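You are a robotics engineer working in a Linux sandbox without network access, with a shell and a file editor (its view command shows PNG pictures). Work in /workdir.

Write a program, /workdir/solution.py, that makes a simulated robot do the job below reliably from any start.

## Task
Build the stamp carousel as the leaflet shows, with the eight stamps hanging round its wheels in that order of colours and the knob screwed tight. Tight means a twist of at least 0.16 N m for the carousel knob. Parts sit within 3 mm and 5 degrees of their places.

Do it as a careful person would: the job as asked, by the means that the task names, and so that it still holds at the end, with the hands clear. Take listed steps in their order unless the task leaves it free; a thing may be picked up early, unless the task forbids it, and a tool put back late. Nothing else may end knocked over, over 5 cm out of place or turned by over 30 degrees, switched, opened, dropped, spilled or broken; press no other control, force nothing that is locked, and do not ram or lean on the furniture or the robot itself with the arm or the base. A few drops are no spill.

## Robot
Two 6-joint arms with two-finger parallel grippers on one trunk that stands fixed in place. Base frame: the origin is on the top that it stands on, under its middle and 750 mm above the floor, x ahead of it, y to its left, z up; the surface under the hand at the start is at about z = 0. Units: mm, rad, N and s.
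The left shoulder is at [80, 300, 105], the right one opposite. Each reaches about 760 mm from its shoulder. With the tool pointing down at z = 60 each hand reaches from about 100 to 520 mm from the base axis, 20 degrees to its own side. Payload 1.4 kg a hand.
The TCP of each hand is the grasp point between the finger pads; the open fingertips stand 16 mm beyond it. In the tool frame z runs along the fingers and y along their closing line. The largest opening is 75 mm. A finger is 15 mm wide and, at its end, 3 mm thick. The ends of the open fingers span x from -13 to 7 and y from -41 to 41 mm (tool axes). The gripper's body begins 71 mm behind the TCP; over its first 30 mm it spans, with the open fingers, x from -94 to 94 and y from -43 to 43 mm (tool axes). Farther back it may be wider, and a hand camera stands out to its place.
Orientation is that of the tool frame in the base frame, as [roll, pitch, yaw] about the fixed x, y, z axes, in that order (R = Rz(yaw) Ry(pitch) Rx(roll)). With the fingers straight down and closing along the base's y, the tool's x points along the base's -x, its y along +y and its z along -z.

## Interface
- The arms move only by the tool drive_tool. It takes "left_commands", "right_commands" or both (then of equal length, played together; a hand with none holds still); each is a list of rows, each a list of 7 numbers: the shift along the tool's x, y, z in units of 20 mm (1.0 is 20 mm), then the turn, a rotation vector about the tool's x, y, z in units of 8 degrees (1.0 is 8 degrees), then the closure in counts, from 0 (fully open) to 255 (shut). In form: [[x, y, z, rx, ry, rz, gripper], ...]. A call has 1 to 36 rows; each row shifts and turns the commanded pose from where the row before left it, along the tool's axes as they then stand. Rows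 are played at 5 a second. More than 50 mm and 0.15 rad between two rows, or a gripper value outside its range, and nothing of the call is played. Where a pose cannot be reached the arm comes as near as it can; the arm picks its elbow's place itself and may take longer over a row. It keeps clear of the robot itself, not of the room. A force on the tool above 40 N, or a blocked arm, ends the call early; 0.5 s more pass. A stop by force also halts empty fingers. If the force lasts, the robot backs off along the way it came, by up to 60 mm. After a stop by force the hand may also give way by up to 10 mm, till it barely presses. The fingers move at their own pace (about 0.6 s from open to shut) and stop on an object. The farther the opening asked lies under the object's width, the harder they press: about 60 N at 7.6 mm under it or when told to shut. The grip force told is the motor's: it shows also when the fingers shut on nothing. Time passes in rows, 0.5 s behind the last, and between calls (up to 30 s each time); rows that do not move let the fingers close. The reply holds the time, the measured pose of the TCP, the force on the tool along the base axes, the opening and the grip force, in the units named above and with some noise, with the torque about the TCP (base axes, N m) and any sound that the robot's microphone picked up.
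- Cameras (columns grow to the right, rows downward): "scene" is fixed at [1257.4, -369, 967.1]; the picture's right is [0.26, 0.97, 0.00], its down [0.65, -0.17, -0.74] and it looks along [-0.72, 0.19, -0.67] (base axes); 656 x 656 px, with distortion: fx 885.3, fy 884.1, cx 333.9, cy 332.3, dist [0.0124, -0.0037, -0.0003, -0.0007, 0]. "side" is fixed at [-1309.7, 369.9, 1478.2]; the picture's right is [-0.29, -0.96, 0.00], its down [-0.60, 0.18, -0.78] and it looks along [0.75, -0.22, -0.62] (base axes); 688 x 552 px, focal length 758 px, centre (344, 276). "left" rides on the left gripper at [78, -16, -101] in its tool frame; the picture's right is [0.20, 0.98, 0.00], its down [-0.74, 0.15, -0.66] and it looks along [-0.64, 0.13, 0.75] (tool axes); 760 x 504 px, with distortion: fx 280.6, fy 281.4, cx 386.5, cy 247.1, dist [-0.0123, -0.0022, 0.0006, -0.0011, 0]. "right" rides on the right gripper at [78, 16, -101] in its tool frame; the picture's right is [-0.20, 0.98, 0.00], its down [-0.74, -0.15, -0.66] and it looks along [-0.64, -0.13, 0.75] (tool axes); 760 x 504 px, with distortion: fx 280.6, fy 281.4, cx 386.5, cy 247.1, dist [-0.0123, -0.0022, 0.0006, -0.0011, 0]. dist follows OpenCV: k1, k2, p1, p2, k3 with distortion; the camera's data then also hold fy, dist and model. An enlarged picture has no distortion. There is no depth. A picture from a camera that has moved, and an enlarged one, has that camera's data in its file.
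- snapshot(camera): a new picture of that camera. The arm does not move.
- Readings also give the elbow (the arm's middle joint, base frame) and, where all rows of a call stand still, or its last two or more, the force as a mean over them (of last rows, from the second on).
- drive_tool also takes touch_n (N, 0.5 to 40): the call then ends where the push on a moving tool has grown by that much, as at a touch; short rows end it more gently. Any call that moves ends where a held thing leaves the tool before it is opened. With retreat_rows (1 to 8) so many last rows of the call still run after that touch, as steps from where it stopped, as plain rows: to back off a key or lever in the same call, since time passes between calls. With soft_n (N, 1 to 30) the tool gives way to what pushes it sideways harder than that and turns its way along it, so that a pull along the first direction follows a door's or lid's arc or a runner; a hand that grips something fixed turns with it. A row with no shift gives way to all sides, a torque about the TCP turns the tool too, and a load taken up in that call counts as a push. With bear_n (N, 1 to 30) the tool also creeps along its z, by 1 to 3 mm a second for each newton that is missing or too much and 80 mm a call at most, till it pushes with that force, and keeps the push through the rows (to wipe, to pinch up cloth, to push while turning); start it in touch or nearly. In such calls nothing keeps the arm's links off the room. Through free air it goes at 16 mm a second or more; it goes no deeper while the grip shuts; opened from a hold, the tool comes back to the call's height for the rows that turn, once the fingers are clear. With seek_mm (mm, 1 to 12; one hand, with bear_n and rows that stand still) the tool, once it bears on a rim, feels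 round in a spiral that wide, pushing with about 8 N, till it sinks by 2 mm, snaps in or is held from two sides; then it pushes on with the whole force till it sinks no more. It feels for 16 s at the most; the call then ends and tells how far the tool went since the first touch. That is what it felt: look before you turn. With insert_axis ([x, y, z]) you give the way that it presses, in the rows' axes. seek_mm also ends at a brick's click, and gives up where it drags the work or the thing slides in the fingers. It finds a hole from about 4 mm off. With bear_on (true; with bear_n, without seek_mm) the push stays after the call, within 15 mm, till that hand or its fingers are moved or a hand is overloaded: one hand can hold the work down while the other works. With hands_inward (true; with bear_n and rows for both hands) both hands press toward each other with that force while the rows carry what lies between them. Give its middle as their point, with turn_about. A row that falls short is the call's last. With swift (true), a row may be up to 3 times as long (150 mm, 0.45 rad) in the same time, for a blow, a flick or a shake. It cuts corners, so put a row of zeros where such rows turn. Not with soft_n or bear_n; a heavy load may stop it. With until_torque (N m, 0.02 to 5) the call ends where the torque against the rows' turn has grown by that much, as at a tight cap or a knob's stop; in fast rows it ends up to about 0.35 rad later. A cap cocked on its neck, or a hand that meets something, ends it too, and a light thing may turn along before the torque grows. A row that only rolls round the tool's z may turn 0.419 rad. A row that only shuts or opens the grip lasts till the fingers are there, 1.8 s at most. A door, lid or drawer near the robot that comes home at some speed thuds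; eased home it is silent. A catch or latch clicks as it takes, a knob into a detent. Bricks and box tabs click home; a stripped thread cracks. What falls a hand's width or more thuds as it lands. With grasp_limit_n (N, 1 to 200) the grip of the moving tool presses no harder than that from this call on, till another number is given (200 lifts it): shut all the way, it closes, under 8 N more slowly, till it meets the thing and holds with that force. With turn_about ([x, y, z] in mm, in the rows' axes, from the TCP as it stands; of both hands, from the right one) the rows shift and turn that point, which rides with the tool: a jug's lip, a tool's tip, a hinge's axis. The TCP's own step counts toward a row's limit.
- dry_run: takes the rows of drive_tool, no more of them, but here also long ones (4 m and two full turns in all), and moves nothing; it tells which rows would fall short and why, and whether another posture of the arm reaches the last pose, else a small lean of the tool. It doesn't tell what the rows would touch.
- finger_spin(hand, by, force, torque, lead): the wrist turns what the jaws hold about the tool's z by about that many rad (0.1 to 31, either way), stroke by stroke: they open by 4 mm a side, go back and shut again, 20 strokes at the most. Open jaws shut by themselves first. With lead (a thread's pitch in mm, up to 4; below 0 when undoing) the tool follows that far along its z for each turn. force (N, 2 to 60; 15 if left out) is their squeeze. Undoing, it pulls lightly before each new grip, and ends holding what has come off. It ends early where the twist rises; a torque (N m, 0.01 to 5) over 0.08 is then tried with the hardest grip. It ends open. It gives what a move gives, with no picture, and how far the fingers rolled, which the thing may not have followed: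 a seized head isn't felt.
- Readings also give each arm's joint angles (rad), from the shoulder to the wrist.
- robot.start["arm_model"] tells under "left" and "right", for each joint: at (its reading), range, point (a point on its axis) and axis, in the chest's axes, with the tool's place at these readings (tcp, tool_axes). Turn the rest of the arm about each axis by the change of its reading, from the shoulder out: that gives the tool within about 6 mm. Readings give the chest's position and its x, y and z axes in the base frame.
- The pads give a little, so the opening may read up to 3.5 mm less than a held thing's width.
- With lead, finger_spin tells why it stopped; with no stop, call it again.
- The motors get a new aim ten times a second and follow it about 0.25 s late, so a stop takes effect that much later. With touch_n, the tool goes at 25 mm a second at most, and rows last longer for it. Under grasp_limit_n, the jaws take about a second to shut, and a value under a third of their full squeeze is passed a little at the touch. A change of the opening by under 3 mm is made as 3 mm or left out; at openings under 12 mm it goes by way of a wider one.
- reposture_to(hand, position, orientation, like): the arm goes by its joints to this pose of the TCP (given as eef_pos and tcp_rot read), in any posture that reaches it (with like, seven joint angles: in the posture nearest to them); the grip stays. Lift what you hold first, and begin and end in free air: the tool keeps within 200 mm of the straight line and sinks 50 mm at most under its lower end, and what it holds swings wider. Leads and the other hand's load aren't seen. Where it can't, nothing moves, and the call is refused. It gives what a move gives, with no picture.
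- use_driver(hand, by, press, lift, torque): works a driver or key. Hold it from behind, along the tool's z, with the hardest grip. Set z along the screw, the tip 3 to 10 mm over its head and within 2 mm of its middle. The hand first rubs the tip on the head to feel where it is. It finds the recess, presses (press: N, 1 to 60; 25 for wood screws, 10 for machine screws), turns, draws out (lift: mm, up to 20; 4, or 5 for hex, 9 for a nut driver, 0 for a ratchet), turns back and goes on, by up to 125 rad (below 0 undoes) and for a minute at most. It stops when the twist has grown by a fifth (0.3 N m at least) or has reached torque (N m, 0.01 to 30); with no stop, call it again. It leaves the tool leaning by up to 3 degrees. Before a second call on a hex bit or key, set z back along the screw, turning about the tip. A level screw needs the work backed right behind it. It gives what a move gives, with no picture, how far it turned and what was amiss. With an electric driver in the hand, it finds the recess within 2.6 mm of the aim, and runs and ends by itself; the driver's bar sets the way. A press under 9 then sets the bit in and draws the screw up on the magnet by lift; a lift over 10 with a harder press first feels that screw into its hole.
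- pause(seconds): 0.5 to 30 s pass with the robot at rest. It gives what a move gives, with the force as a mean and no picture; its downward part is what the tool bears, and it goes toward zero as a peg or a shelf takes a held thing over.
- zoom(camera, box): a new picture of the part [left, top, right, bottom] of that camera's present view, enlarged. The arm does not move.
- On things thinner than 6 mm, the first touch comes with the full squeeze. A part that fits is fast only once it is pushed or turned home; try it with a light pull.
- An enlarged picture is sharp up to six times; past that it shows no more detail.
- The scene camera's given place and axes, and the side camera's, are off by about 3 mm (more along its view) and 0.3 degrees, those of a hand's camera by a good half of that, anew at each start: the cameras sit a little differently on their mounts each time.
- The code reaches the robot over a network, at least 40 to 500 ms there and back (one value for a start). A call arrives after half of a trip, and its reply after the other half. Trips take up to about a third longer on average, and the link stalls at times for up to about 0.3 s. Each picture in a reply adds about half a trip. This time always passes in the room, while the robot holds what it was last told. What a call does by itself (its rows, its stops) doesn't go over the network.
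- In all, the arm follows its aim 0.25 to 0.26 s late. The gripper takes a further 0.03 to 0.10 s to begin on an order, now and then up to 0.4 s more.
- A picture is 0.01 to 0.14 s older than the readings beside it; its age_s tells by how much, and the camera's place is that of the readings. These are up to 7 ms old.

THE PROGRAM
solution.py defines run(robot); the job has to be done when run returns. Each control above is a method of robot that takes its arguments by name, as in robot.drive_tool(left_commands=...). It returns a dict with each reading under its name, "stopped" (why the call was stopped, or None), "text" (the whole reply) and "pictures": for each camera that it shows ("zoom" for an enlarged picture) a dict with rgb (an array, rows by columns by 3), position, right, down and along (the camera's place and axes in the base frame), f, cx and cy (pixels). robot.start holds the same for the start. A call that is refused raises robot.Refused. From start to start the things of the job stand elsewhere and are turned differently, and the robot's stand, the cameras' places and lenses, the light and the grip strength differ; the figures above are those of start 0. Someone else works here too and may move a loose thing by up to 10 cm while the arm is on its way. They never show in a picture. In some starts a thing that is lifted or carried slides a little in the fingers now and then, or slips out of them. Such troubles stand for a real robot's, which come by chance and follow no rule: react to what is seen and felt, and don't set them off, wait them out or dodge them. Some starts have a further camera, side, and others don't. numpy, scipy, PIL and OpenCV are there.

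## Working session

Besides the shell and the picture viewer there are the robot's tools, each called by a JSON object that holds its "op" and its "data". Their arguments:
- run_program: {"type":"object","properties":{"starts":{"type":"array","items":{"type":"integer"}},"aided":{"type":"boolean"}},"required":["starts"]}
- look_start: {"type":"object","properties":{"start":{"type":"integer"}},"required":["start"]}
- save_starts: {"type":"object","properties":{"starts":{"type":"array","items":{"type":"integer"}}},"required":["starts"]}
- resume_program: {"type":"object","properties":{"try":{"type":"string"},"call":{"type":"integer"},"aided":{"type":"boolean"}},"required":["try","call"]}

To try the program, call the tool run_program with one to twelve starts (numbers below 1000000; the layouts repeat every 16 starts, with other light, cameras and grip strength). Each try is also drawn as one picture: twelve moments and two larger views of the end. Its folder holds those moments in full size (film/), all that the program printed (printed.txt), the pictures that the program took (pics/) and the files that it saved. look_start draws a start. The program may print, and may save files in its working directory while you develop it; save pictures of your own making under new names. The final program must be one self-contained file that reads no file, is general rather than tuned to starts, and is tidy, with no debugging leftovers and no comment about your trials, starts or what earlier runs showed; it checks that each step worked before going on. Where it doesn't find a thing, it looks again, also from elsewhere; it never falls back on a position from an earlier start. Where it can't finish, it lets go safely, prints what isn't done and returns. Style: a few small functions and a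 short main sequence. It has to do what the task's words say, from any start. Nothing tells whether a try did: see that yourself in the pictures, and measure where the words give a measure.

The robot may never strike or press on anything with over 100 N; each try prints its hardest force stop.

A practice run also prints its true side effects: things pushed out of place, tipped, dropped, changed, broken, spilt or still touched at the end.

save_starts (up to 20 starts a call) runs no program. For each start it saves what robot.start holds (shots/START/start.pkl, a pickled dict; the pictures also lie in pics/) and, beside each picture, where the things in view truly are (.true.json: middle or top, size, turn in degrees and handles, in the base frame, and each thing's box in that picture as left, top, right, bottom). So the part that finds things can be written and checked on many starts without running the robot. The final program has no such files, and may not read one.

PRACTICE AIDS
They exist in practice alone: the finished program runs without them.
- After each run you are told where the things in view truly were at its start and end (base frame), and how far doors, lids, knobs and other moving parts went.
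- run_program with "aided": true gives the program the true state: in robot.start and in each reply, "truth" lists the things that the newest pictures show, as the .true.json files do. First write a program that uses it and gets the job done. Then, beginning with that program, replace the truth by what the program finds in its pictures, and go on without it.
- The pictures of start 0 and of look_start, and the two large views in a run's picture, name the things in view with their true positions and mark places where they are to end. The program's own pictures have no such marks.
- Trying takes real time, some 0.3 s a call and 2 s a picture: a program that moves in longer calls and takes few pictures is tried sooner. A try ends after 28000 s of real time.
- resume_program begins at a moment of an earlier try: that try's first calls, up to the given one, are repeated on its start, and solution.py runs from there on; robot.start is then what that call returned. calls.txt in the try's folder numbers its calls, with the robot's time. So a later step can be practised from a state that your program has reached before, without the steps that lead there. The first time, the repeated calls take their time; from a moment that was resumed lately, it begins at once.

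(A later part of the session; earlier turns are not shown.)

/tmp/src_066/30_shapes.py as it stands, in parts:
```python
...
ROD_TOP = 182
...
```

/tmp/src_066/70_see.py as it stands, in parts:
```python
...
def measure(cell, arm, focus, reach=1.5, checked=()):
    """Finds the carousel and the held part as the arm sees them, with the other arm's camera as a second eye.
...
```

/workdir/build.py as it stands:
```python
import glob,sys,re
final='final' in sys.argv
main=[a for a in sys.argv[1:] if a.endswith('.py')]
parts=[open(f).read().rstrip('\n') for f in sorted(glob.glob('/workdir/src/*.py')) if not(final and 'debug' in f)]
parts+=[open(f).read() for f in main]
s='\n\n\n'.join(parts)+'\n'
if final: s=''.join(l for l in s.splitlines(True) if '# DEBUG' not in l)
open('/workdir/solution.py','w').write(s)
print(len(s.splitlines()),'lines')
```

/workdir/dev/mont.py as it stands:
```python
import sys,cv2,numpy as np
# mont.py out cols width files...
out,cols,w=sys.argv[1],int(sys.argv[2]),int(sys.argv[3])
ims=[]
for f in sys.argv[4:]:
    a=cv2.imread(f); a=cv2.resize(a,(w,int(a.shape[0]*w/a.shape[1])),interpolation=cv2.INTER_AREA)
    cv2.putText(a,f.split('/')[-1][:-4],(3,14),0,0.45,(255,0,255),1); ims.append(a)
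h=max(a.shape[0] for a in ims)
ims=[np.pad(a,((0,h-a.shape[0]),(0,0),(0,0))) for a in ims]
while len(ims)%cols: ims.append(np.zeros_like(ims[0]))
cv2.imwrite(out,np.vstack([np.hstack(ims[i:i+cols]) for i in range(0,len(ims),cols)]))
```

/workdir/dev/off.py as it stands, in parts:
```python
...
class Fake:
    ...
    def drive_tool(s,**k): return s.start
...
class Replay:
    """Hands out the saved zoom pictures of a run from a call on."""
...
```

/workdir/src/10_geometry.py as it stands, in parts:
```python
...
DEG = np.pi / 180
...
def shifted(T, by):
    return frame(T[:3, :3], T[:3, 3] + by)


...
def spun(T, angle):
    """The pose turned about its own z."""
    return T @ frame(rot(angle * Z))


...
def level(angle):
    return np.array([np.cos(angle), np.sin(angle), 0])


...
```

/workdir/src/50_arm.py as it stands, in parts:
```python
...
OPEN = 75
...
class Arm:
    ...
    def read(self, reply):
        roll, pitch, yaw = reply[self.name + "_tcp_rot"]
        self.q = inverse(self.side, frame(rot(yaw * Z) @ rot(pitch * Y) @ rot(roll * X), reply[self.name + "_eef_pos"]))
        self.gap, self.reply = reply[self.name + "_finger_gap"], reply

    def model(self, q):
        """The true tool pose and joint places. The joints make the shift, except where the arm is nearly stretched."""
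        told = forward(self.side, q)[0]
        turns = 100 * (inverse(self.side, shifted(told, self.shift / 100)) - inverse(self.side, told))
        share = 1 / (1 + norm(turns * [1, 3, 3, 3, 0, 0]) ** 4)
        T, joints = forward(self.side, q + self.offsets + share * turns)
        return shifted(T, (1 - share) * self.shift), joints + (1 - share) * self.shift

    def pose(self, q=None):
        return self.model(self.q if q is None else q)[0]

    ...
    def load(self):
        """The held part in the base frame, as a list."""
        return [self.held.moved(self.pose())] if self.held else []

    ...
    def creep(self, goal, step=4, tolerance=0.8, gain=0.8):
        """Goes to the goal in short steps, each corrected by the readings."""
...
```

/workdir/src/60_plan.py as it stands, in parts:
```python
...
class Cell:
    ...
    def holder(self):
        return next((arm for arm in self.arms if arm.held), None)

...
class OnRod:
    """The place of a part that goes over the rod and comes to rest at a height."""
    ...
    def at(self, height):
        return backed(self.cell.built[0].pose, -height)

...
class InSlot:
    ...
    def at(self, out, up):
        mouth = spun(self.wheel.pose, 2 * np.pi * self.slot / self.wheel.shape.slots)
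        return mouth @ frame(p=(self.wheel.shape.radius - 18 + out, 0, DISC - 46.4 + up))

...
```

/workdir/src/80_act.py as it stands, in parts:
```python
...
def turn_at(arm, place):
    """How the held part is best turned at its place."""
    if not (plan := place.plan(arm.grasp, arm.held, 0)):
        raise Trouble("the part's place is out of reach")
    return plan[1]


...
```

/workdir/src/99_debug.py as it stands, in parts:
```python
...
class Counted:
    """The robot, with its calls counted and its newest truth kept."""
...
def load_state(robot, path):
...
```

```bash
cd /workdir && cat src/20_body.py; sed -n 130,215p runs/071_start10012/calls.txt | cut -c1-160 | tr '\n' ';'
```

```text
# ---------------------------------------------------------------- the robot's body

SIDES = {"left": 1, "right": -1}
LOW = np.array([-2.58, -1.536, 0.26, -1.536, -1.536, -2.059])
HIGH = np.array([2.58, 2.059, 3.054, 1.536, 1.536, 2.059])
UPPER_ARM, FOREARM, WRIST_LINK = 264, np.array([245, 0, 60]), 74
WRIST_TO_TCP = np.array([44, 0, 166.3])
FLANGE = rot(np.pi / 2 * Y)


def shoulder_axis(side):
    return np.array([60.0, 300 * side, 105])


def forward(side, q):
    """Tool pose and the places of shoulder, elbow, both wrist joints and the wrist motor."""
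    yaw = rot(q[0] * Z)
    pitches = [yaw @ rot(a * Y) for a in np.cumsum(q[1:4]) - [0, np.pi / 2, np.pi / 2]]
    shoulder = shoulder_axis(side) + 20 * yaw[:, 0]
    elbow = shoulder + UPPER_ARM * pitches[0][:, 2]
    wrist = elbow + pitches[1] @ FOREARM
    knuckle = wrist + WRIST_LINK * pitches[2][:, 0]
    R = pitches[2] @ rot(-q[4] * Z) @ rot(q[5] * X) @ FLANGE
    return frame(R, knuckle + R @ WRIST_TO_TCP), [shoulder, elbow, wrist, knuckle, knuckle + 68 * pitches[2][:, 2]]


def inverse(side, T):
    """The joint angles, limits aside, that bring the tool to a pose; the arm is stretched out if it is too short."""
    knuckle = T[:3, 3] - T[:3, :3] @ WRIST_TO_TCP - shoulder_axis(side)
    yaw = bearing(knuckle)
    M = rot(-yaw * Z) @ T[:3, :3] @ FLANGE.T
    pitch = (np.arctan2(-M[2, 0], M[0, 0]) + 2) % (2 * np.pi) - 2
    out = norm(knuckle[:2]) - 20 - WRIST_LINK * np.cos(pitch)
    up = knuckle[2] + WRIST_LINK * np.sin(pitch)
    fore = norm(FOREARM)
    cosine = (out ** 2 + up ** 2 - UPPER_ARM ** 2 - fore ** 2) / (2 * UPPER_ARM * fore)
    cosine = np.clip(cosine, -1, 1)
    bend = np.arccos(cosine)
    shoulder = np.arctan2(out, up) - np.arctan2(fore * np.sin(bend), UPPER_ARM + fore * cosine)
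    elbow = bend + np.arctan2(FOREARM[2], FOREARM[0])
    return np.array([yaw, shoulder, elbow, pitch - shoulder - elbow + np.pi / 2,
                     -np.arcsin(np.clip(M[1, 0], -1, 1)), np.arctan2(-M[1, 2], M[1, 1])])


def finger_balls():
    """One finger as balls [x, y, z, radius] in the tool frame, y counted from its pad."""
    rows = [(14, 3.5, -7), (8, 4, -12), (1, 4.5, -19), (-7, 5.5, -26), (-15, 7, -33),
            (-24, 12, -41), (-36, 17, -60), (-50, 23, -94), (-69, 23, -94)]
    return np.array([[x, t / 2, z, t / 2] for z, t, far in rows
                     for x in np.linspace(7 - t / 2, far + t / 2, int((7 - far - t) / max(5, t)) + 2)])


FINGER = finger_balls()
PALM = np.array([[x, y, -79, 15] for x in (-8, -26, -44, -62, -79) for y in (-28, -10, 10, 28)]
                + [[-44, 0, z, 32] for z in (-110, -140, -170)] + [[-82, 0, -104, 22]])


def hand_balls(side, gap):
    finger = FINGER + [0, gap / 2, 0, 0]
    camera = [[x, -side * (x + 44) / 8, -112, 8] for x in range(-5, 70, 12)] + [[85, -17.5 * side, -109, 18]]
    return np.vstack([finger, finger * [1, -1, 1, 1], PALM, camera])


def link_balls(joints):
    shoulder, elbow, wrist, knuckle, motor = joints
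    t = np.linspace(0, 1, 7)[:, None]
    centres = np.vstack([shoulder + t[4:] * (elbow - shoulder), elbow + t[1:] * (wrist - elbow), knuckle, motor])
    return np.c_[centres, [40, 40, 50, 50, 45, 42, 40, 38, 40, 40, 48]]


def placed(T, balls):
    return np.c_[apply(T, balls[:, :3]), balls[:, 3]]


def cylinder(T, radius, bottom, top):
    """A cylinder along the z of pose T, as [centre, axis, radius, half length]."""
    return [*apply(T, [0, 0, (bottom + top) / 2]), *T[:3, 2], radius, (top - bottom) / 2]


STANDS = np.array([cylinder(frame(), 47, 0, 55), cylinder(frame(), 38, 55, 115),
                   cylinder(frame(p=(-10, 0, 0)), 32, 115, 900)]
                  + [cylinder(frame(p=(60, y, 0)), *size)
                     for y in (300, -300) for size in ((40, 0, 50), (52, 50, 140))])


def gaps_to(balls, cylinders):
    """Distance from each ball to each cylinder, negative where they overlap."""
    offset = balls[:, None, :3] - cylinders[:, :3]
    along = (offset * cylinders[:, 3:6]).sum(2)
    radial = np.sqrt(np.maximum((offset ** 2).sum(2) - along ** 2, 0)) - cylinders[:, 6]
    axial = abs(along) - cylinders[:, 7]
    inside = np.minimum(np.maximum(radial, axial), 0)
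    return np.hypot(np.maximum(radial, 0), np.maximum(axial, 0)) + inside - balls[:, 3:]


def gap_between(balls, others):
    return (cdist(balls[:, :3], others[:, :3]) - balls[:, 3:] - others[:, 3]).min()
130 265.0 s drive_tool;131 265.3 s zoom;132 265.5 s zoom;133 266.8 s drive_tool;134 267.6 s drive_tool;135 267.9 s zoom;136 268.1 s zoom;137 269.4 s drive_tool;138 270.2 s drive_tool;139 271.0 s drive_tool;140 271.8 s drive_tool;141 272.6 s drive_tool;142 273.5 s drive_tool;143 273.7 s zoom;144 273.9 s zoom;145 275.1 s drive_tool;146 276.0 s drive_tool;147 276.8 s drive_tool;148 277.6 s drive_tool;149 278.4 s drive_tool;150 279.2 s drive_tool;151 279.6 s zoom;152 279.8 s zoom;153 280.9 s drive_tool;154 281.7 s drive_tool;155 282.5 s drive_tool;156 283.4 s drive_tool;157 284.2 s drive_tool;158 285.0 s drive_tool;159 285.4 s zoom;160 285.6 s zoom;161 286.7 s drive_tool;162 287.5 s drive_tool;163 288.3 s drive_tool;164 288.7 s zoom;165 288.9 s zoom;166 290.0 s drive_tool;167 290.8 s drive_tool;168 291.6 s drive_tool;169 292.4 s drive_tool;170 293.3 s drive_tool;171 294.1 s drive_tool;172 294.5 s zoom;173 294.6 s zoom;174 295.8 s drive_tool;175 296.6 s drive_tool;176 297.4 s drive_tool;177 298.3 s drive_tool;178 299.2 s drive_tool;179 300.2 s drive_tool;180 300.5 s zoom;181 300.7 s zoom;182 301.8 s drive_tool;183 302.2 s zoom;184 302.4 s zoom;185 303.5 s drive_tool;186 304.3 s drive_tool;187 305.2 s drive_tool;188 306.0 s drive_tool;189 306.8 s drive_tool;190 307.6 s drive_tool;191 308.0 s zoom;192 308.2 s zoom;193 309.4 s drive_tool;194 310.2 s drive_tool;195 311.0 s drive_tool;196 311.8 s drive_tool;197 312.6 s drive_tool;198 313.4 s drive_tool;199 314.0 s zoom;200 314.2 s zoom;201 315.5 s drive_tool;202 316.3 s drive_tool;203 317.2 s drive_tool;204 318.0 s drive_tool;205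 318.8 s drive_tool;206 319.6 s drive_tool;207 320.8 s drive_tool;208 322.4 s drive_tool;209 325.3 s drive_tool;210 326.5 s drive_tool;211 327.5 s drive_tool;212 329.2 s zoom;213 329.4 s zoom;214 329.7 s zoom;215 329.9 s zoom;
```

```bash
cd /workdir && sed -n 136,198p runs/071_start10012/debug.txt | grep -v "truth\|drift right" | cut -c1-200; cd dev && cat > q1.py <<'EOF'
from off import *
run='../runs/071_start10012'
c=load_state(Replay(run,208),f'{run}/state_trouble0.pkl')
L,R=c.arms
print('foot',c.built[0].at(0),'q',L.q/DEG,'tool',L.pose()[:3,3],'tilt',L.grasp.tilt/DEG, 'offsets',L.offsets/DEG,L.shift)
print(L.model(L.q)[1])
EOF
python3 q1.py
```

```text
over the rod [ 3.29 -1.31  3.58] [ 0.4  -0.26]
  crept 1 2 [ 0.04 -0.6   0.22]
   drift left [ 0.53  0.44 -1.01]
measure left [0.76 0.94 0.98 0.53] [-3.2  1.3  0.9 -0.1 -0.   0. ] [ 0.9  0.2 -0.9  0.4  0.3  0.1] [-5.   4.   3.3 -0.4 -0.2 -0. ]
over the rod [ 3.65 -0.05  1.95] [ 0.6  -0.68]
  crept 1 6 [-0.93  0.46 -1.18]
   drift left [ 0.37  0.23 -1.16]
measure left [0.85 0.92 0.83 0.49] [ 2.4 -1.4  0.6 -0.   0.   0. ] [-0.6  0.9 -0.9  0.4  0.7  0.1] [-7.6  5.5  3.1 -0.5 -0.2  0. ]
over the rod [-2.17  1.99  3.5 ] [-0.37  0.09]
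  crept 1 6 [0.05 0.75 0.8 ]
   drift left [ 0.54  0.53 -1.26]
measure left [0.89 0.94 0.98 0.53] [-0.3  2.4  0.5 -0.  -0.   0. ] [ 1.2  0.  -1.4 -0.4 -0.9  0.1] [-7.2  2.8  2.9 -0.5 -0.   0. ]
over the rod [ 2.19 -3.33  1.51] [-0.49 -0.03]
  crept 1 6 [-0.41  0.07 -1.  ]
   drift left [ 0.58  0.41 -0.97]
measure left [0.85 0.91 0.82 0.6 ] [ 1.3 -1.1 -0.1  0.   0.  -0. ] [-0.9  1.4 -0.8  0.7  0.8  0. ] [-8.5  4.1  2.6 -0.5 -0.2  0. ]
over the rod [-2.28  2.78  4.15] [ 0.45 -0.26]
  crept 1 3 [-0.29 -0.25  0.14]
   drift left [ 0.63  0.35 -1.06]
measure left [0.71 0.96 0.96 0.52] [-1.5  0.8 -0.3 -0.  -0.   0. ] [ 1.6 -0.3 -1.2 -0.6 -1.2  0. ] [-6.6  3.5  2.2 -0.3 -0.2  0. ]
over the rod [ 4.29 -1.25  3.15] [-0.91  0.31]
  crept 1 6 [-0.17 -0.24 -0.98]
   drift left [ 0.64  0.49 -1.11]
measure left [0.79 0.93 0.83 0.67] [ 1.1 -1.3  0.1 -0.   0.   0. ] [-0.7  1.3 -0.9  0.5  0.4  0. ] [-8.3  4.5  2.9 -0.5 -0.1  0. ]
over the rod [-2.07  3.44  3.89] [ 0.5  -0.77]
  crept 1 6 [-0.93  0.79 -1.37]
   drift left [ 0.36  0.8  -0.75]
measure left [0.84 0.95 0.97 0.53] [-0.4  1.2 -0.  -0.  -0.   0. ] [ 1.5  0.1 -0.8 -0.5 -1.   0.1] [-7.2  3.6  2.  -0.3 -0.2  0. ]
over the rod [ 3.59 -2.33  4.69] [-0.79  0.42]
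  crept 1 1 [ 0.45  0.02 -0.05]
   drift left [ 0.42  0.36 -1.11]
measure left [0.9  0.91 0.81 0.62] [ 0.5 -1.   0.  -0.   0.   0. ] [-0.8  1.3 -0.9  0.6  1.   0.1] [-8.3  4.2  2.8 -0.4 -0.1  0. ]
over the rod [-2.71  2.88  2.97] [ 1.18 -0.79]
  crept 1 6 [-1.14 -0.15  0.26]
   drift left [ 0.67  0.21 -1.01]
measure left [0.85 0.96 0.95 0.6 ] [-0.6  1.   0.6 -0.  -0.   0. ] [ 1.5 -0.3 -1.2 -1.  -1.6  0. ] [-7.3  3.5  1.5 -0.2 -0.2  0. ]
over the rod [ 4.45 -1.86  2.22] [-1.12  0.56]
  crept 1 6 [ 0.39  0.29 -0.55]
   drift left [ 0.6   0.3  -0.92]
measure left [0.75 0.93 0.93 0.46] [-2.9  0.1  0.7 -0.  -0.   0. ] [ 1.1  0.1 -1.3 -0.6 -0.9  0.1] [-4.5  3.   1.3 -0.3 -0.  -0. ]
over the rod [ 4.26 -0.74  2.72] [-0.62  0.3 ]
  crept 1 6 [ 0.07 -1.01 -0.9 ]
TROUBLE the part does not go over the rod 208
foot [336.62   9.81  -3.58] q [-45.43  -1.93  89.47  48.28  -3.41  -3.83] tool [327.05  16.1  253.75] tilt 50.0 offsets [-0.15  0.49 -0.28 -6.02 -1.23  0.09] [-28.27   2.29   3.65]
[[ 72.89 284.92 105.03]
 [ 55.53 304.91 367.7 ]
 [213.62 122.82 441.7 ]
 [250.7   80.11 393.98]
 [279.45  47.   445.96]]
```

```bash
cd /workdir && cat > dev/r_probe.py <<'EOF'
def run(robot):
    robot = Counted(robot, 208)
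    cell = load_state(robot, "/workdir/runs/071_start10012/state_trouble0.pkl")
    for a in cell.arms:
        a.read(robot.drive_tool(**{a.name + "_commands": [[0, 0, 0, 0, 0, 0, 255 * (1 - a.opening / OPEN)]]}))
    arm = cell.holder()
    place = OnRod(cell, 18)
    turn = turn_at(arm, place)
    for k in range(3):
        measure(cell, arm, place.at(ROD_TOP)[:3, 3], 1.5 if k else 4)
        base = spun(place.at(ROD_TOP + 10), turn) @ inv(arm.held.pose)
        arm.creep(base, step=5, tolerance=0.7)
    poses, held = [p.pose.copy() for p in cell.built], arm.held
    radial = level(arm.q[0])
    for r in (0, 2, 4, 6, 8, 6, 4, 2, 0, -2, -4, -6, -4, -2, 0, 3, 0, 3, 0, 3, 0, 1, 0, 1, 0, -6, 0, 6, 0):
        arm.creep(shifted(base, r * radial), step=5, tolerance=0.7)
        told = arm.load()[0].at(0) - place.at(ROD_TOP)[:3, 3]
        try:
            measure(cell, arm, place.at(ROD_TOP)[:3, 3], 2.5)
        except Trouble as t:
            print(t)
        seen = arm.load()[0].at(0) - place.at(ROD_TOP)[:3, 3]
        d = seen - told
        print(r, "told", round(told @ radial, 1), "seen", round(seen @ radial, 1), "diff", np.array([d @ radial, d @ np.cross(Z, radial), d[2]]), "q", arm.q / DEG, "lead", arm.lead / DEG)
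        for p, pose in zip(cell.built, poses):
            p.pose = pose.copy()
        arm.held = held
EOF
python3 build.py dev/r_probe.py
```

```text
2258 lines
```

{"op": "resume_program", "data": {"try": "071_start10012", "call": 208}}

```text
start 10012: the program ran to its end; ended at 477 s after 216 calls; force stops 0; side effects: sc spacer high is still touched; picture: runs/072_start10012/film.png
truly, at the start (base frame, mm): carousel foot middle [335.0, 8.0, 91.0], turned -80.0 degrees; spacer tube middle [200.0, 269.0, 36.0], turned -151.0 degrees; large stamp wheel middle [397.0, 184.0, 19.0], turned -98.0 degrees; urgent stamp middle [259.0, -163.0, 43.0], turned -90.0 degrees; shipped stamp middle [205.0, 160.0, 43.0], turned -90.0 degrees; checked stamp middle [450.0, -393.0, 14.0], turned -10.0 degrees; draft stamp middle [254.0, 247.0, 43.0], turned -155.0 degrees; void stamp middle [205.0, 225.0, 43.0], turned -90.0 degrees; spacer tube middle [228.0, -292.0, 36.0], turned -90.0 degrees; small stamp wheel middle [403.0, -214.0, 19.0], turned 8.0 degrees; filed stamp middle [270.0, 160.0, 43.0], turned -90.0 degrees; received stamp middle [194.0, -162.0, 43.0], turned -90.0 degrees; export stamp middle [258.0, -228.0, 43.0], turned -90.0 degrees; carousel knob middle [386.0, -380.0, 12.0], turned 32.0 degrees; left stamp board middle [315.0, 225.0, 12.0], turned -90.0 degrees; right stamp board middle [303.0, -228.0, 12.0], turned -90.0 degrees
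truly, at the end (base frame, mm): carousel foot middle [335.0, 8.0, 91.0], turned -80.0 degrees; spacer tube middle [200.0, 269.0, 36.0], turned -151.0 degrees; large stamp wheel middle [397.0, 184.0, 19.0], turned -98.0 degrees; urgent stamp middle [259.0, -163.0, 43.0], turned -91.0 degrees; shipped stamp middle [205.0, 160.0, 43.0], turned -90.0 degrees; checked stamp middle [450.0, -393.0, 14.0], turned -10.0 degrees; draft stamp middle [254.0, 247.0, 43.0], turned -155.0 degrees; void stamp middle [205.0, 225.0, 43.0], turned -90.0 degrees; spacer tube middle [350.0, -1.0, 210.0], turned -66.0 degrees; small stamp wheel middle [403.0, -214.0, 19.0], turned 8.0 degrees; filed stamp middle [270.0, 160.0, 43.0], turned -90.0 degrees; received stamp middle [194.0, -162.0, 43.0], turned -91.0 degrees; export stamp middle [258.0, -228.0, 43.0], turned -91.0 degrees; carousel knob middle [386.0, -380.0, 12.0], turned 32.0 degrees; stamp carousel leaflet middle [598.0, -3.0, 133.0], turned -89.0 degrees; right stamp board middle [303.0, -228.0, 12.0], turned -91.0 degrees
] q [-44.31   2.42  88.    47.65  -2.64  -3.23] lead [-0.11 -0.3  -0.35  0.3  -0.24 -0.24]
-6 told -5.7 seen -3.5 diff [2.22 1.52 0.58] q [-44.38   1.85  88.54  47.44  -2.64  -3.26] lead [-0.09 -0.55  0.35 -0.3  -0.22 -0.23]
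-4 told -5.1 seen -4.4 diff [0.7  0.91 1.74] q [-44.35   2.38  88.17  47.74  -2.64  -3.19] lead [ 0.01 -0.15  0.35 -0.3  -0.15 -0.16]
-2 told -3.7 seen -3.9 diff [-0.21 -0.22 -0.21] q [-44.11   2.42  88.33  47.31  -2.45  -3.2 ] lead [ 0.2   0.55 -0.35  0.3   0.06  0.  ]
0 told -0.8 seen 3.7 diff [ 4.42  0.39 -1.69] q [-44.2    2.98  87.63  47.33  -2.46  -3.27] lead [ 0.2   0.09 -0.35  0.3   0.07  0.01]
3 told 2.4 seen 3.9 diff [1.46 0.19 1.54] q [-44.2    3.87  86.35  47.84  -2.46  -3.28] lead [ 0.03 -0.15 -0.15 -0.2  -0.04 -0.1 ]
0 told 0.2 seen 3.9 diff [3.74 0.45 0.46] q [-44.14   3.24  87.1   47.6   -2.42  -3.22] lead [ 0.2  -0.55  0.35 -0.3   0.11  0.04]
3 told 3.7 seen 3.8 diff [ 0.07 -0.56  1.14] q [-44.09   4.05  86.1   47.79  -2.23  -2.89] lead [ 0.01 -0.03  0.35 -0.24  0.16  0.15]
0 told 1.1 seen 3.8 diff [ 2.61 -1.03 -0.66] q [-44.03   3.36  87.45  47.13  -2.27  -2.93] lead [ 0.2   0.55 -0.35  0.3   0.23  0.22]
3 told 4.0 seen 3.7 diff [-0.24  0.33 -0.1 ] q [-44.24   4.22  85.47  48.25  -2.41  -3.08] lead [ 0.06  0.34  0.35 -0.3  -0.03 -0.01]
0 told -0.1 seen 3.9 diff [ 3.97  0.7  -1.54] q [-44.29   3.22  87.08  47.66  -2.65  -3.17] lead [ 0.08  0.55 -0.35  0.3  -0.09 -0.07]
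1 told 1.3 seen 3.9 diff [ 2.66  0.95 -0.72] q [-44.32   3.43  86.75  47.67  -2.7   -3.27] lead [-0.1  -0.55  0.35 -0.3  -0.23 -0.23]
0 told 0.3 seen 3.7 diff [ 3.42  0.07 -1.26] q [-44.26   3.27  87.16  47.53  -2.71  -3.23] lead [ 0.04  0.42 -0.35  0.3  -0.12 -0.14]
1 told 1.5 seen 3.9 diff [ 2.4   0.42 -0.56] q [-44.31   3.46  86.78  47.6   -2.75  -3.26] lead [ 0.14  0.55 -0.35  0.3  -0.05 -0.08]
0 told -0.8 seen 3.7 diff [ 4.47  1.31 -1.97] q [-44.41   3.02  87.44  47.49  -2.73  -3.26] lead [-0.12 -0.05 -0.35  0.12 -0.25 -0.24]
-6 told -6.6 seen -3.9 diff [2.69 1.41 0.89] q [-44.37   2.17  88.11  48.08  -2.68  -3.11] lead [-0.12 -0.36  0.35  0.25 -0.24 -0.24]
0 told 0.4 seen 3.8 diff [3.42 0.15 0.32] q [-44.26   3.51  86.63  47.99  -2.62  -3.15] lead [ 0.1  -0.38  0.35  0.01 -0.01 -0.07]
6 told 6.5 seen 6.4 diff [-0.11 -0.84  0.52] q [-44.26   5.04  84.91  48.34  -2.6   -3.33] lead [ 0.2   0.55 -0.35  0.11  0.13  0.03]
0 told 0.1 seen 3.8 diff [ 3.67  0.9  -1.53] q [-44.37   3.17  87.23  47.49  -2.57  -3.26] lead [-0.14 -0.04  0.35 -0.11 -0.23 -0.26]
```

```bash
cd /workdir && ls runs/072_start10012/dbg | tail -4; ls runs/071_start10012/dbg | sed -n 20,40p | tr '\n' ' '; head -12 runs/072_start10012/printed.txt | cut -c1-100; f=$(ls runs/072_start10012/dbg/* | tail -2); python3 dev/mont.py /tmp/m.jpg 2 800 $f
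```

```text
061_measure.jpg
062_measure.jpg
063_measure.jpg
064_measure.jpg
020_survey.jpg 021_survey.jpg 022_survey.jpg 023_survey.jpg 024_spot.jpg 025_spot.jpg 026_spot.jpg 027_load.jpg 028_measure.jpg 029_measure.jpg 030_measure.jpg 031_measure.jpg 032_measure.jpg 033_measure.jpg 034_measure.jpg 035_measure.jpg 036_measure.jpg 037_measure.jpg 038_measure.jpg 039_measure.jpg 040_measure.jpg 0 told -0.4 seen 3.9 diff [ 4.32  0.4  -0.08] q [-44.17   3.42  86.71  48.1   -2.41  -3.05] lead [ 0
2 told 0.9 seen 3.6 diff [ 2.68  0.83 -1.41] q [-44.31   3.62  86.92  47.69  -2.48  -3.07] lead [-0.
4 told 4.4 seen 4.2 diff [-0.16 -0.7   0.89] q [-44.24   4.62  85.39  48.34  -2.47  -3.06] lead [ 0.
6 told 6.0 seen 6.3 diff [ 0.27 -0.88  0.55] q [-44.19   4.86  85.16  48.2   -2.34  -2.97] lead [ 0.
8 told 8.1 seen 8.2 diff [ 0.09 -0.38  0.65] q [-44.31   5.34  84.61  48.28  -2.42  -3.07] lead [-0.
6 told 5.9 seen 6.0 diff [ 0.1  -0.04  0.57] q [-44.27   4.68  85.34  48.04  -2.37  -3.11] lead [-0.
4 told 4.0 seen 4.1 diff [0.1  0.1  1.03] q [-44.29   4.4   85.69  48.14  -2.33  -2.96] lead [-0.2  
2 told 2.0 seen 4.3 diff [2.22 0.53 0.69] q [-44.23   3.35  87.13  47.17  -2.48  -3.19] lead [-0.13 
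0 told 0.1 seen 3.5 diff [ 3.37  1.24 -1.07] q [-44.36   3.49  86.74  47.96  -2.65  -3.18] lead [-0.
-2 told -2.0 seen 3.7 diff [ 5.78  1.34 -2.58] q [-44.28   2.77  87.57  47.61  -2.59  -3.16] lead [-
-4 told -4.1 seen -3.8 diff [0.31 0.55 0.06] q [-44.31   2.42  88.    47.65  -2.64  -3.23] lead [-0.
-6 told -5.7 seen -3.5 diff [2.22 1.52 0.58] q [-44.38   1.85  88.54  47.44  -2.64  -3.26] lead [-0.
```

View /tmp/m.jpg

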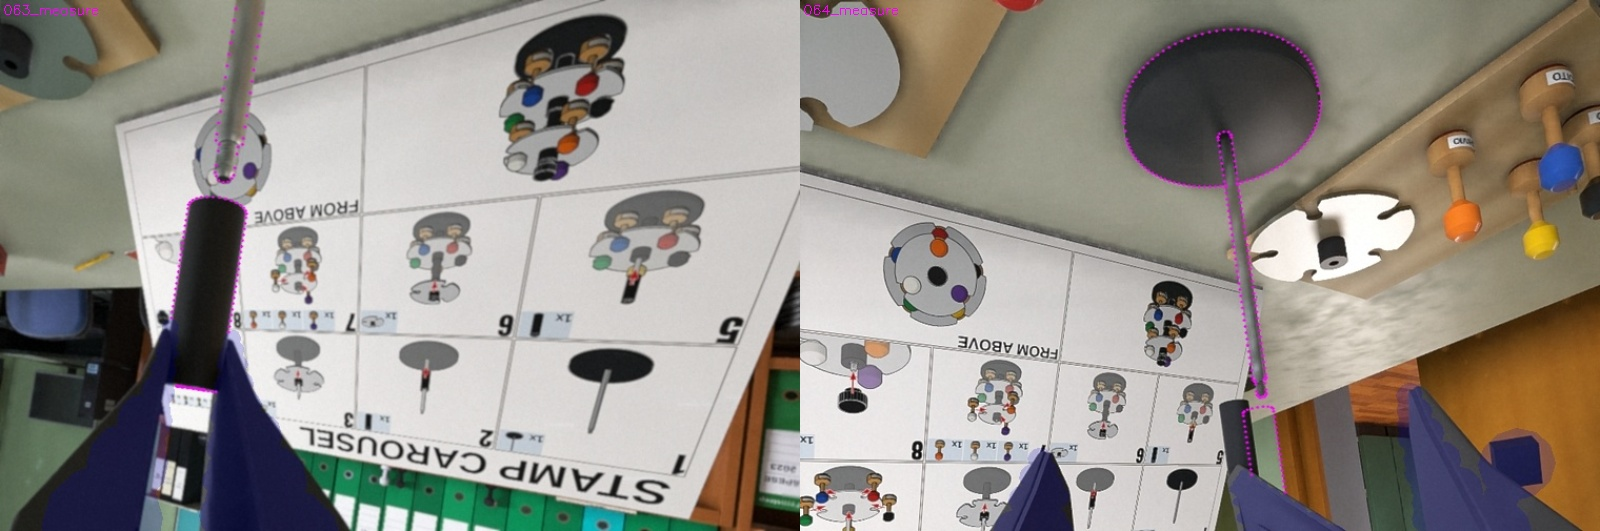

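```bash
cd /workdir && cat src/40_vision.py; cd runs/071_start10012/dbg; python3 /workdir/dev/mont.py /tmp/m.jpg 2 700 028* 029* 030* 031* 032* 033*
```

```text
# ---------------------------------------------------------------- pictures

BLUR = 0.5          # by about so many pixels blur makes a dark part look thinner
TRUST = 0.3         # neighbouring edge points err alike, so each counts for less than one
LEVELS = np.sqrt(np.arange(256, dtype=np.float32) + 6) * 16     # a scale of brightness on which the grain is even


def camera_pose(picture):
    return frame(rot(rotvec(np.array([picture["right"], picture["down"], picture["along"]]).T)), picture["position"])


class View:
    """A picture with its camera. It is masked where the hand shows, and the other arm if that is nearer than depth."""

    def __init__(self, picture, pose, own_balls, other_balls, depth):
        self.rgb, self.pose = picture["rgb"], pose
        self.f, self.centre = picture["f"], np.array([picture["cx"], picture["cy"]])
        self.size = np.array(self.rgb.shape[1::-1])
        self.fields, self.tones = {}, []
        balls = np.vstack([own_balls, other_balls[self.depth(other_balls[:, :3]) < depth]])
        self.mask = ~self.silhouette([[*ball[:3], *unit(ball[:3] - self.eye()), ball[3], 0] for ball in balls], 0.7)

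    def silhouette(self, cylinders, margin=0):
        image = np.zeros(self.rgb.shape[:2], np.uint8)
        circle = np.array([level(a) for a in np.arange(12) * np.pi / 6])
        for *values, radius, half in cylinders:
            centre, axis = np.reshape(values, (2, 3))
            across = unit(np.cross(axis, self.pose[:3, 1] + 0.01))
            rim = centre + (radius + margin) * circle @ [across, np.cross(axis, across), axis]
            ends = np.vstack([rim - (half + margin) * axis, rim + (half + margin) * axis])
            if self.depth(ends).min() > 15:
                cv2.fillConvexPoly(image, cv2.convexHull(self.px(ends).astype(np.int32)), 1)
        return image > 0

    def cover(self, cylinders):
        """Leaves what these cylinders hide out of all further searches."""
        self.mask, self.fields = self.mask & ~self.silhouette(cylinders, 1), {}

    def tone(self, shape):
        """For each pixel, from 0 to 255: whether it is wooden (for a stamp) or black (for the other parts)."""
        if not self.tones:
            smooth = cv2.blur(self.rgb, (3, 3)).astype(np.float32) + 4
            red, green, blue = np.moveaxis(smooth, 2, 0)
            grey = smooth.max(2)
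            small = cv2.resize(grey, None, fx=1 / 12, fy=1 / 12, interpolation=cv2.INTER_AREA)
            around = cv2.resize(cv2.blur(cv2.dilate(small, np.ones((15, 15))), (5, 5)), tuple(self.size))
            wooden = 5 * np.minimum(red - blue, 4 * (red - green)) / red - 0.4
            black = 2.8 - 4 * (2 * grey - smooth.min(2)) / around
            self.tones = [np.uint8(255 * tone.clip(0, 1)) for tone in (black, wooden)]
        return self.tones[shape is STAMP]

    def tone_at(self, shape, points):
        x, y = np.moveaxis(self.px(points).clip(0, self.size - 1).astype(int), -1, 0)
        return self.tone(shape)[y, x] / 255

    def eye(self):
        return self.pose[:3, 3]

    def depth(self, points):
        return (points - self.eye()) @ self.pose[:3, 2]

    def px(self, points):
        local = (np.asarray(points, float) - self.eye()) @ self.pose[:3, :3]
        return self.f * local[..., :2] / np.maximum(local[..., 2:], 1) + self.centre

    def sees(self, points):
        u = self.px(points)
        inside = ((u > 3) & (u < self.size - 4)).all(-1)
        u = np.where(inside[..., None], u, 0).astype(int)
        return inside & self.mask[u[..., 1], u[..., 0]]

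    def normals(self, points, tangents):
        t = unit(self.px(points + 0.01 * tangents) - self.px(points) + 1e-12)
        return np.c_[t[:, 1], -t[:, 0]]

    def field(self, blur):
        """The edges as pairs of bytes: vectors of a strength up to 100, at twice their normal's angle."""
        if blur not in self.fields:
            xx = yy = xy = 0
            for channel in cv2.split(self.rgb):
                smooth = cv2.GaussianBlur(cv2.LUT(channel, LEVELS), (0, 0), 1.0)
                gx, gy = cv2.Sobel(smooth, -1, 1, 0) / 8, cv2.Sobel(smooth, -1, 0, 1) / 8
                xx, yy, xy = xx + gx * gx, yy + gy * gy, xy + gx * gy
            z = np.dstack([xx - yy, 2 * xy]) * (self.mask / (xx + yy + 20))[..., None]
            z = cv2.GaussianBlur(z, (0, 0), blur) * max(1, blur / 1.5)
            z[[0, -1]] = z[:, [0, -1]] = 0
            self.fields[blur] = np.rint(100 * z).clip(-127, 127).astype(np.int8).view(np.int16).ravel()
        return self.fields[blur]

    def scores(self, points, tangents, shifts, blur):
        """How well a contour fits the edges, for each of many small shifts (of all its points, or of each)."""
        n = self.normals(points, tangents)
        K = (np.array([[self.f, 0, self.centre[0] + 0.5], [0, self.f, self.centre[1] + 0.5], [0, 0, 1]])
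             @ self.pose[:3, :3].T).astype(np.float32)
        here, there = (points - self.eye()).astype(np.float32) @ K.T, shifts.astype(np.float32) @ K.T
        x, y, depth = (here[:, i] + there[..., i] for i in range(3))
        x, y = (np.clip(u / np.maximum(depth, 1), 0, size - 1).astype(np.int32) for u, size in zip((x, y), self.size))
        wanted = np.c_[n[:, 0] ** 2 - n[:, 1] ** 2, 2 * n[:, 0] * n[:, 1]].astype(np.float32).ravel()
        return self.field(blur).take(y * int(self.size[0]) + x).view(np.int8) @ wanted / (100 * len(n))

    def outline(self, part, others, step_px):
        """The part's edges that neither itself, the others nor the robot hide."""
        eye = apply(inv(part.pose), self.eye())
        points, tangents = part.shape.contour(eye, step_px * norm(eye) / self.f)
        points, tangents = apply(part.pose, points), tangents @ part.pose[:3, :3].T
        seen = self.sees(points)
        for other in others:
            if other is not part and seen.any():
                seen[seen] = ~other.hides(points[seen], self.eye())
        return points[seen], tangents[seen]

    def edges(self, pixels, normals, reach):
        """For each pixel, the way along its normal to the likeliest edge, and that edge's weight."""
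        way = np.arange(-reach - 3, reach + 3.01, 0.5)
        image, rows = cv2.LUT(self.rgb, LEVELS), []
        for aside in (-1.5, 0, 1.5):
            u = (pixels + aside * normals[:, ::-1] * [-1, 1])[:, None] + normals[:, None] * way[:, None]
            rows.append(cv2.remap(image, np.float32(u), None, cv2.INTER_LINEAR, borderMode=cv2.BORDER_REPLICATE))
        slope = 2 * norm(gaussian_filter1d(sum(rows) / 3, 1.6, axis=1, order=1), axis=2)
        askew = norm(gaussian_filter1d(rows[2] - rows[0], 1.6, axis=1), axis=2)[:, 6:-6] / 2
        a, b, c, way = slope[:, 5:-7], slope[:, 6:-6], slope[:, 7:-5], way[6:-6]
        merit = np.sqrt(b) * np.exp(-0.7 * (way / reach) ** 2) * ((b >= a) & (b >= c) & (b > 1.5) & (b > askew))
        best = np.arange(len(pixels)), merit.argmax(1)
        a, b, c = a[best], b[best], c[best]
        peak = way[best[1]] + 0.25 * (a - c) / np.minimum(a - 2 * b + c, -1e-6)
        return peak, (merit[best] > 0) * b ** 2 / (b ** 2 + 16)

    def colour(self, point, radius):
        x, y = self.px(point).clip(0, self.size - 1).astype(int)
        r = max(1, int(radius * self.f / max(self.depth(point), 30)))
        return np.median(self.rgb[max(y - r, 0):y + r + 1, max(x - r, 0):x + r + 1].reshape(-1, 3), axis=0)


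def spread(sigma, axes=np.eye(3)):
    """Three shifts and three turns along the axes, as the columns of a matrix: how far a pose may be off."""
    return np.kron(np.eye(2), axes) * np.maximum(sigma, 1e-6)


@dataclass(eq=False)
class Freedom:
    """How some parts may be off together, in all views or in one: about a centre, by the columns of the doubt."""
    parts: list
    centre: np.ndarray
    doubt: np.ndarray
    view: View = None
    x = np.zeros(6)

    def moves(self, part, view):
        return part in self.parts and self.view in (None, view)


class Fit:
    """Lays the outlines of parts on the edges in pictures, as far as their freedoms allow."""

    def __init__(self, parts):
        self.parts, self.freedoms, self.hits = list(parts), [], {}

    def free(self, *args):
        freedom = Freedom(*args)
        self.freedoms = sorted([*self.freedoms, freedom], key=lambda f: (f.view is not None, len(f.parts)))
        return freedom

    def motion(self, part, view=None, first=0):
        motion = np.eye(4)
        for freedom in self.freedoms[first:]:
            if freedom.moves(part, view):
                motion = twist(freedom.x, freedom.centre) @ motion
        return motion

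    def placed(self, part, view=None):
        return part.moved(self.motion(part, view))

    def pivot(self, freedom, view):
        return apply(self.motion(freedom.parts[0], view, self.freedoms.index(freedom)), freedom.centre)

    def outlines(self, view, parts, step_px):
        """For each of the parts, its edges in the view."""
        placed_now = {part: self.placed(part, view) for part in self.parts}
        return [view.outline(placed_now[part], placed_now.values(), step_px) for part in parts]

    def search(self, freedom, *views):
        """Sets a freedom roughly, within twice its doubt."""
        several_ways = np.sum(norm(freedom.doubt, axis=0) > 1e-5) > 1
        draws = np.random.default_rng(0).uniform(-2, 2, (2500 if several_ways else 100, 6))
        draws[0] = 0
        for blur, width in ((5, 1), (3, 0.35), (1.5, 0.12)):
            x, scores, count = width * draws @ freedom.doubt.T, 0, 0
            for view in views:
                points, tangents = (np.vstack(e) for e in zip(*self.outlines(view, freedom.parts, 7)))
                if len(points) >= 10:
                    some = slice(None, None, len(points) // 300 + 1)
                    shifts = x[:, None, :3] + np.cross(x[:, None, 3:], points[some] - self.pivot(freedom, view))
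                    scores += len(points) * view.scores(points[some], tangents[some], shifts, blur)
                    count += len(points)
            freedom.x = freedom.x + x[np.argmax(scores / max(count, 1) - 0.002 * width ** 2 * (draws ** 2).sum(1))]

    def equations(self, view, part, points, tangents, reach):
        """For each point: how the freedoms move it across its edge, how a wider part does, its misfit and weight."""
        pixels, normals = view.px(points), view.normals(points, tangents)
        pixel = norm(points - view.eye(), axis=1).mean() / view.f
        slack = 1 + 0.15 / pixel
        G = np.stack([((view.px(points + 0.01 * e) - pixels) * normals).sum(1) * 100 for e in (X, Y, Z)], 1) / slack
        J = [f.moves(part, view) * np.c_[G, np.cross(points - self.pivot(f, view), G)] @ f.doubt for f in self.freedoms]
        pose = self.placed(part, view).pose
        outward = unit(apply(inv(pose), points) * [1, 1, 0] + 1e-9) @ pose[:3, :3].T
        way, weight = view.edges(pixels, normals, reach * slack)
        return np.hstack(J), np.hypot(0.15, BLUR * pixel) * (G * outward).sum(1, keepdims=True), way / slack, weight

    def align(self, views):
        """Sets all freedoms finely. A part may look a little wider than it is, so widths say little about depth."""
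        for reach in (5, 3, 2, 2):
            blocks = {(view, part): self.equations(view, part, *edges, reach) for view in views
                      for part, edges in zip(self.parts, self.outlines(view, self.parts, 4)) if len(edges[0]) > 3}
            if not blocks:
                return
            J, wider, way, weight = zip(*blocks.values())
            J, way, weight = np.c_[np.vstack(J), block_diag(*wider)], np.concatenate(way), np.concatenate(weight)
            x = np.r_[np.ravel([np.linalg.solve(f.doubt, f.x) for f in self.freedoms]), np.zeros(len(blocks))]
            step = 0 * x
            for scale in np.maximum(reach / np.array([1.5, 2, 3, 3]), 1.2):
                w = TRUST * weight / (1 + ((way - J @ step) / scale) ** 2) ** 2
                step = np.linalg.solve(J.T @ (J * w[:, None]) + np.eye(len(x)), J.T @ (w * way) - x)
            for i, freedom in enumerate(self.freedoms):
                freedom.x = freedom.x + freedom.doubt @ step[6 * i:6 * i + 6]
        hits = (abs(way - J @ step) < 1) & (weight > 0.2)
        self.hits = dict(zip(blocks, np.split(hits, np.cumsum([len(w) for w in wider]))))

    def share(self, parts, view=None):
        """The share of these parts' outline that lies on edges, in one view or in all."""
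        hits = np.concatenate([[], *(h for (v, p), h in self.hits.items() if p in parts and view in (None, v))])
        return hits.sum() / max(len(hits), 16)


def fit(view, part, doubt, centre=None):
    """The part moved onto its outline in the view, with the share of the outline that fits as its score."""
    fitting = Fit([part])
    fitting.search(fitting.free([part], part.middle() if centre is None else centre, doubt), view)
    fitting.align([view])
    found = fitting.placed(part)
    found.score = fitting.share([part])
    return found
```

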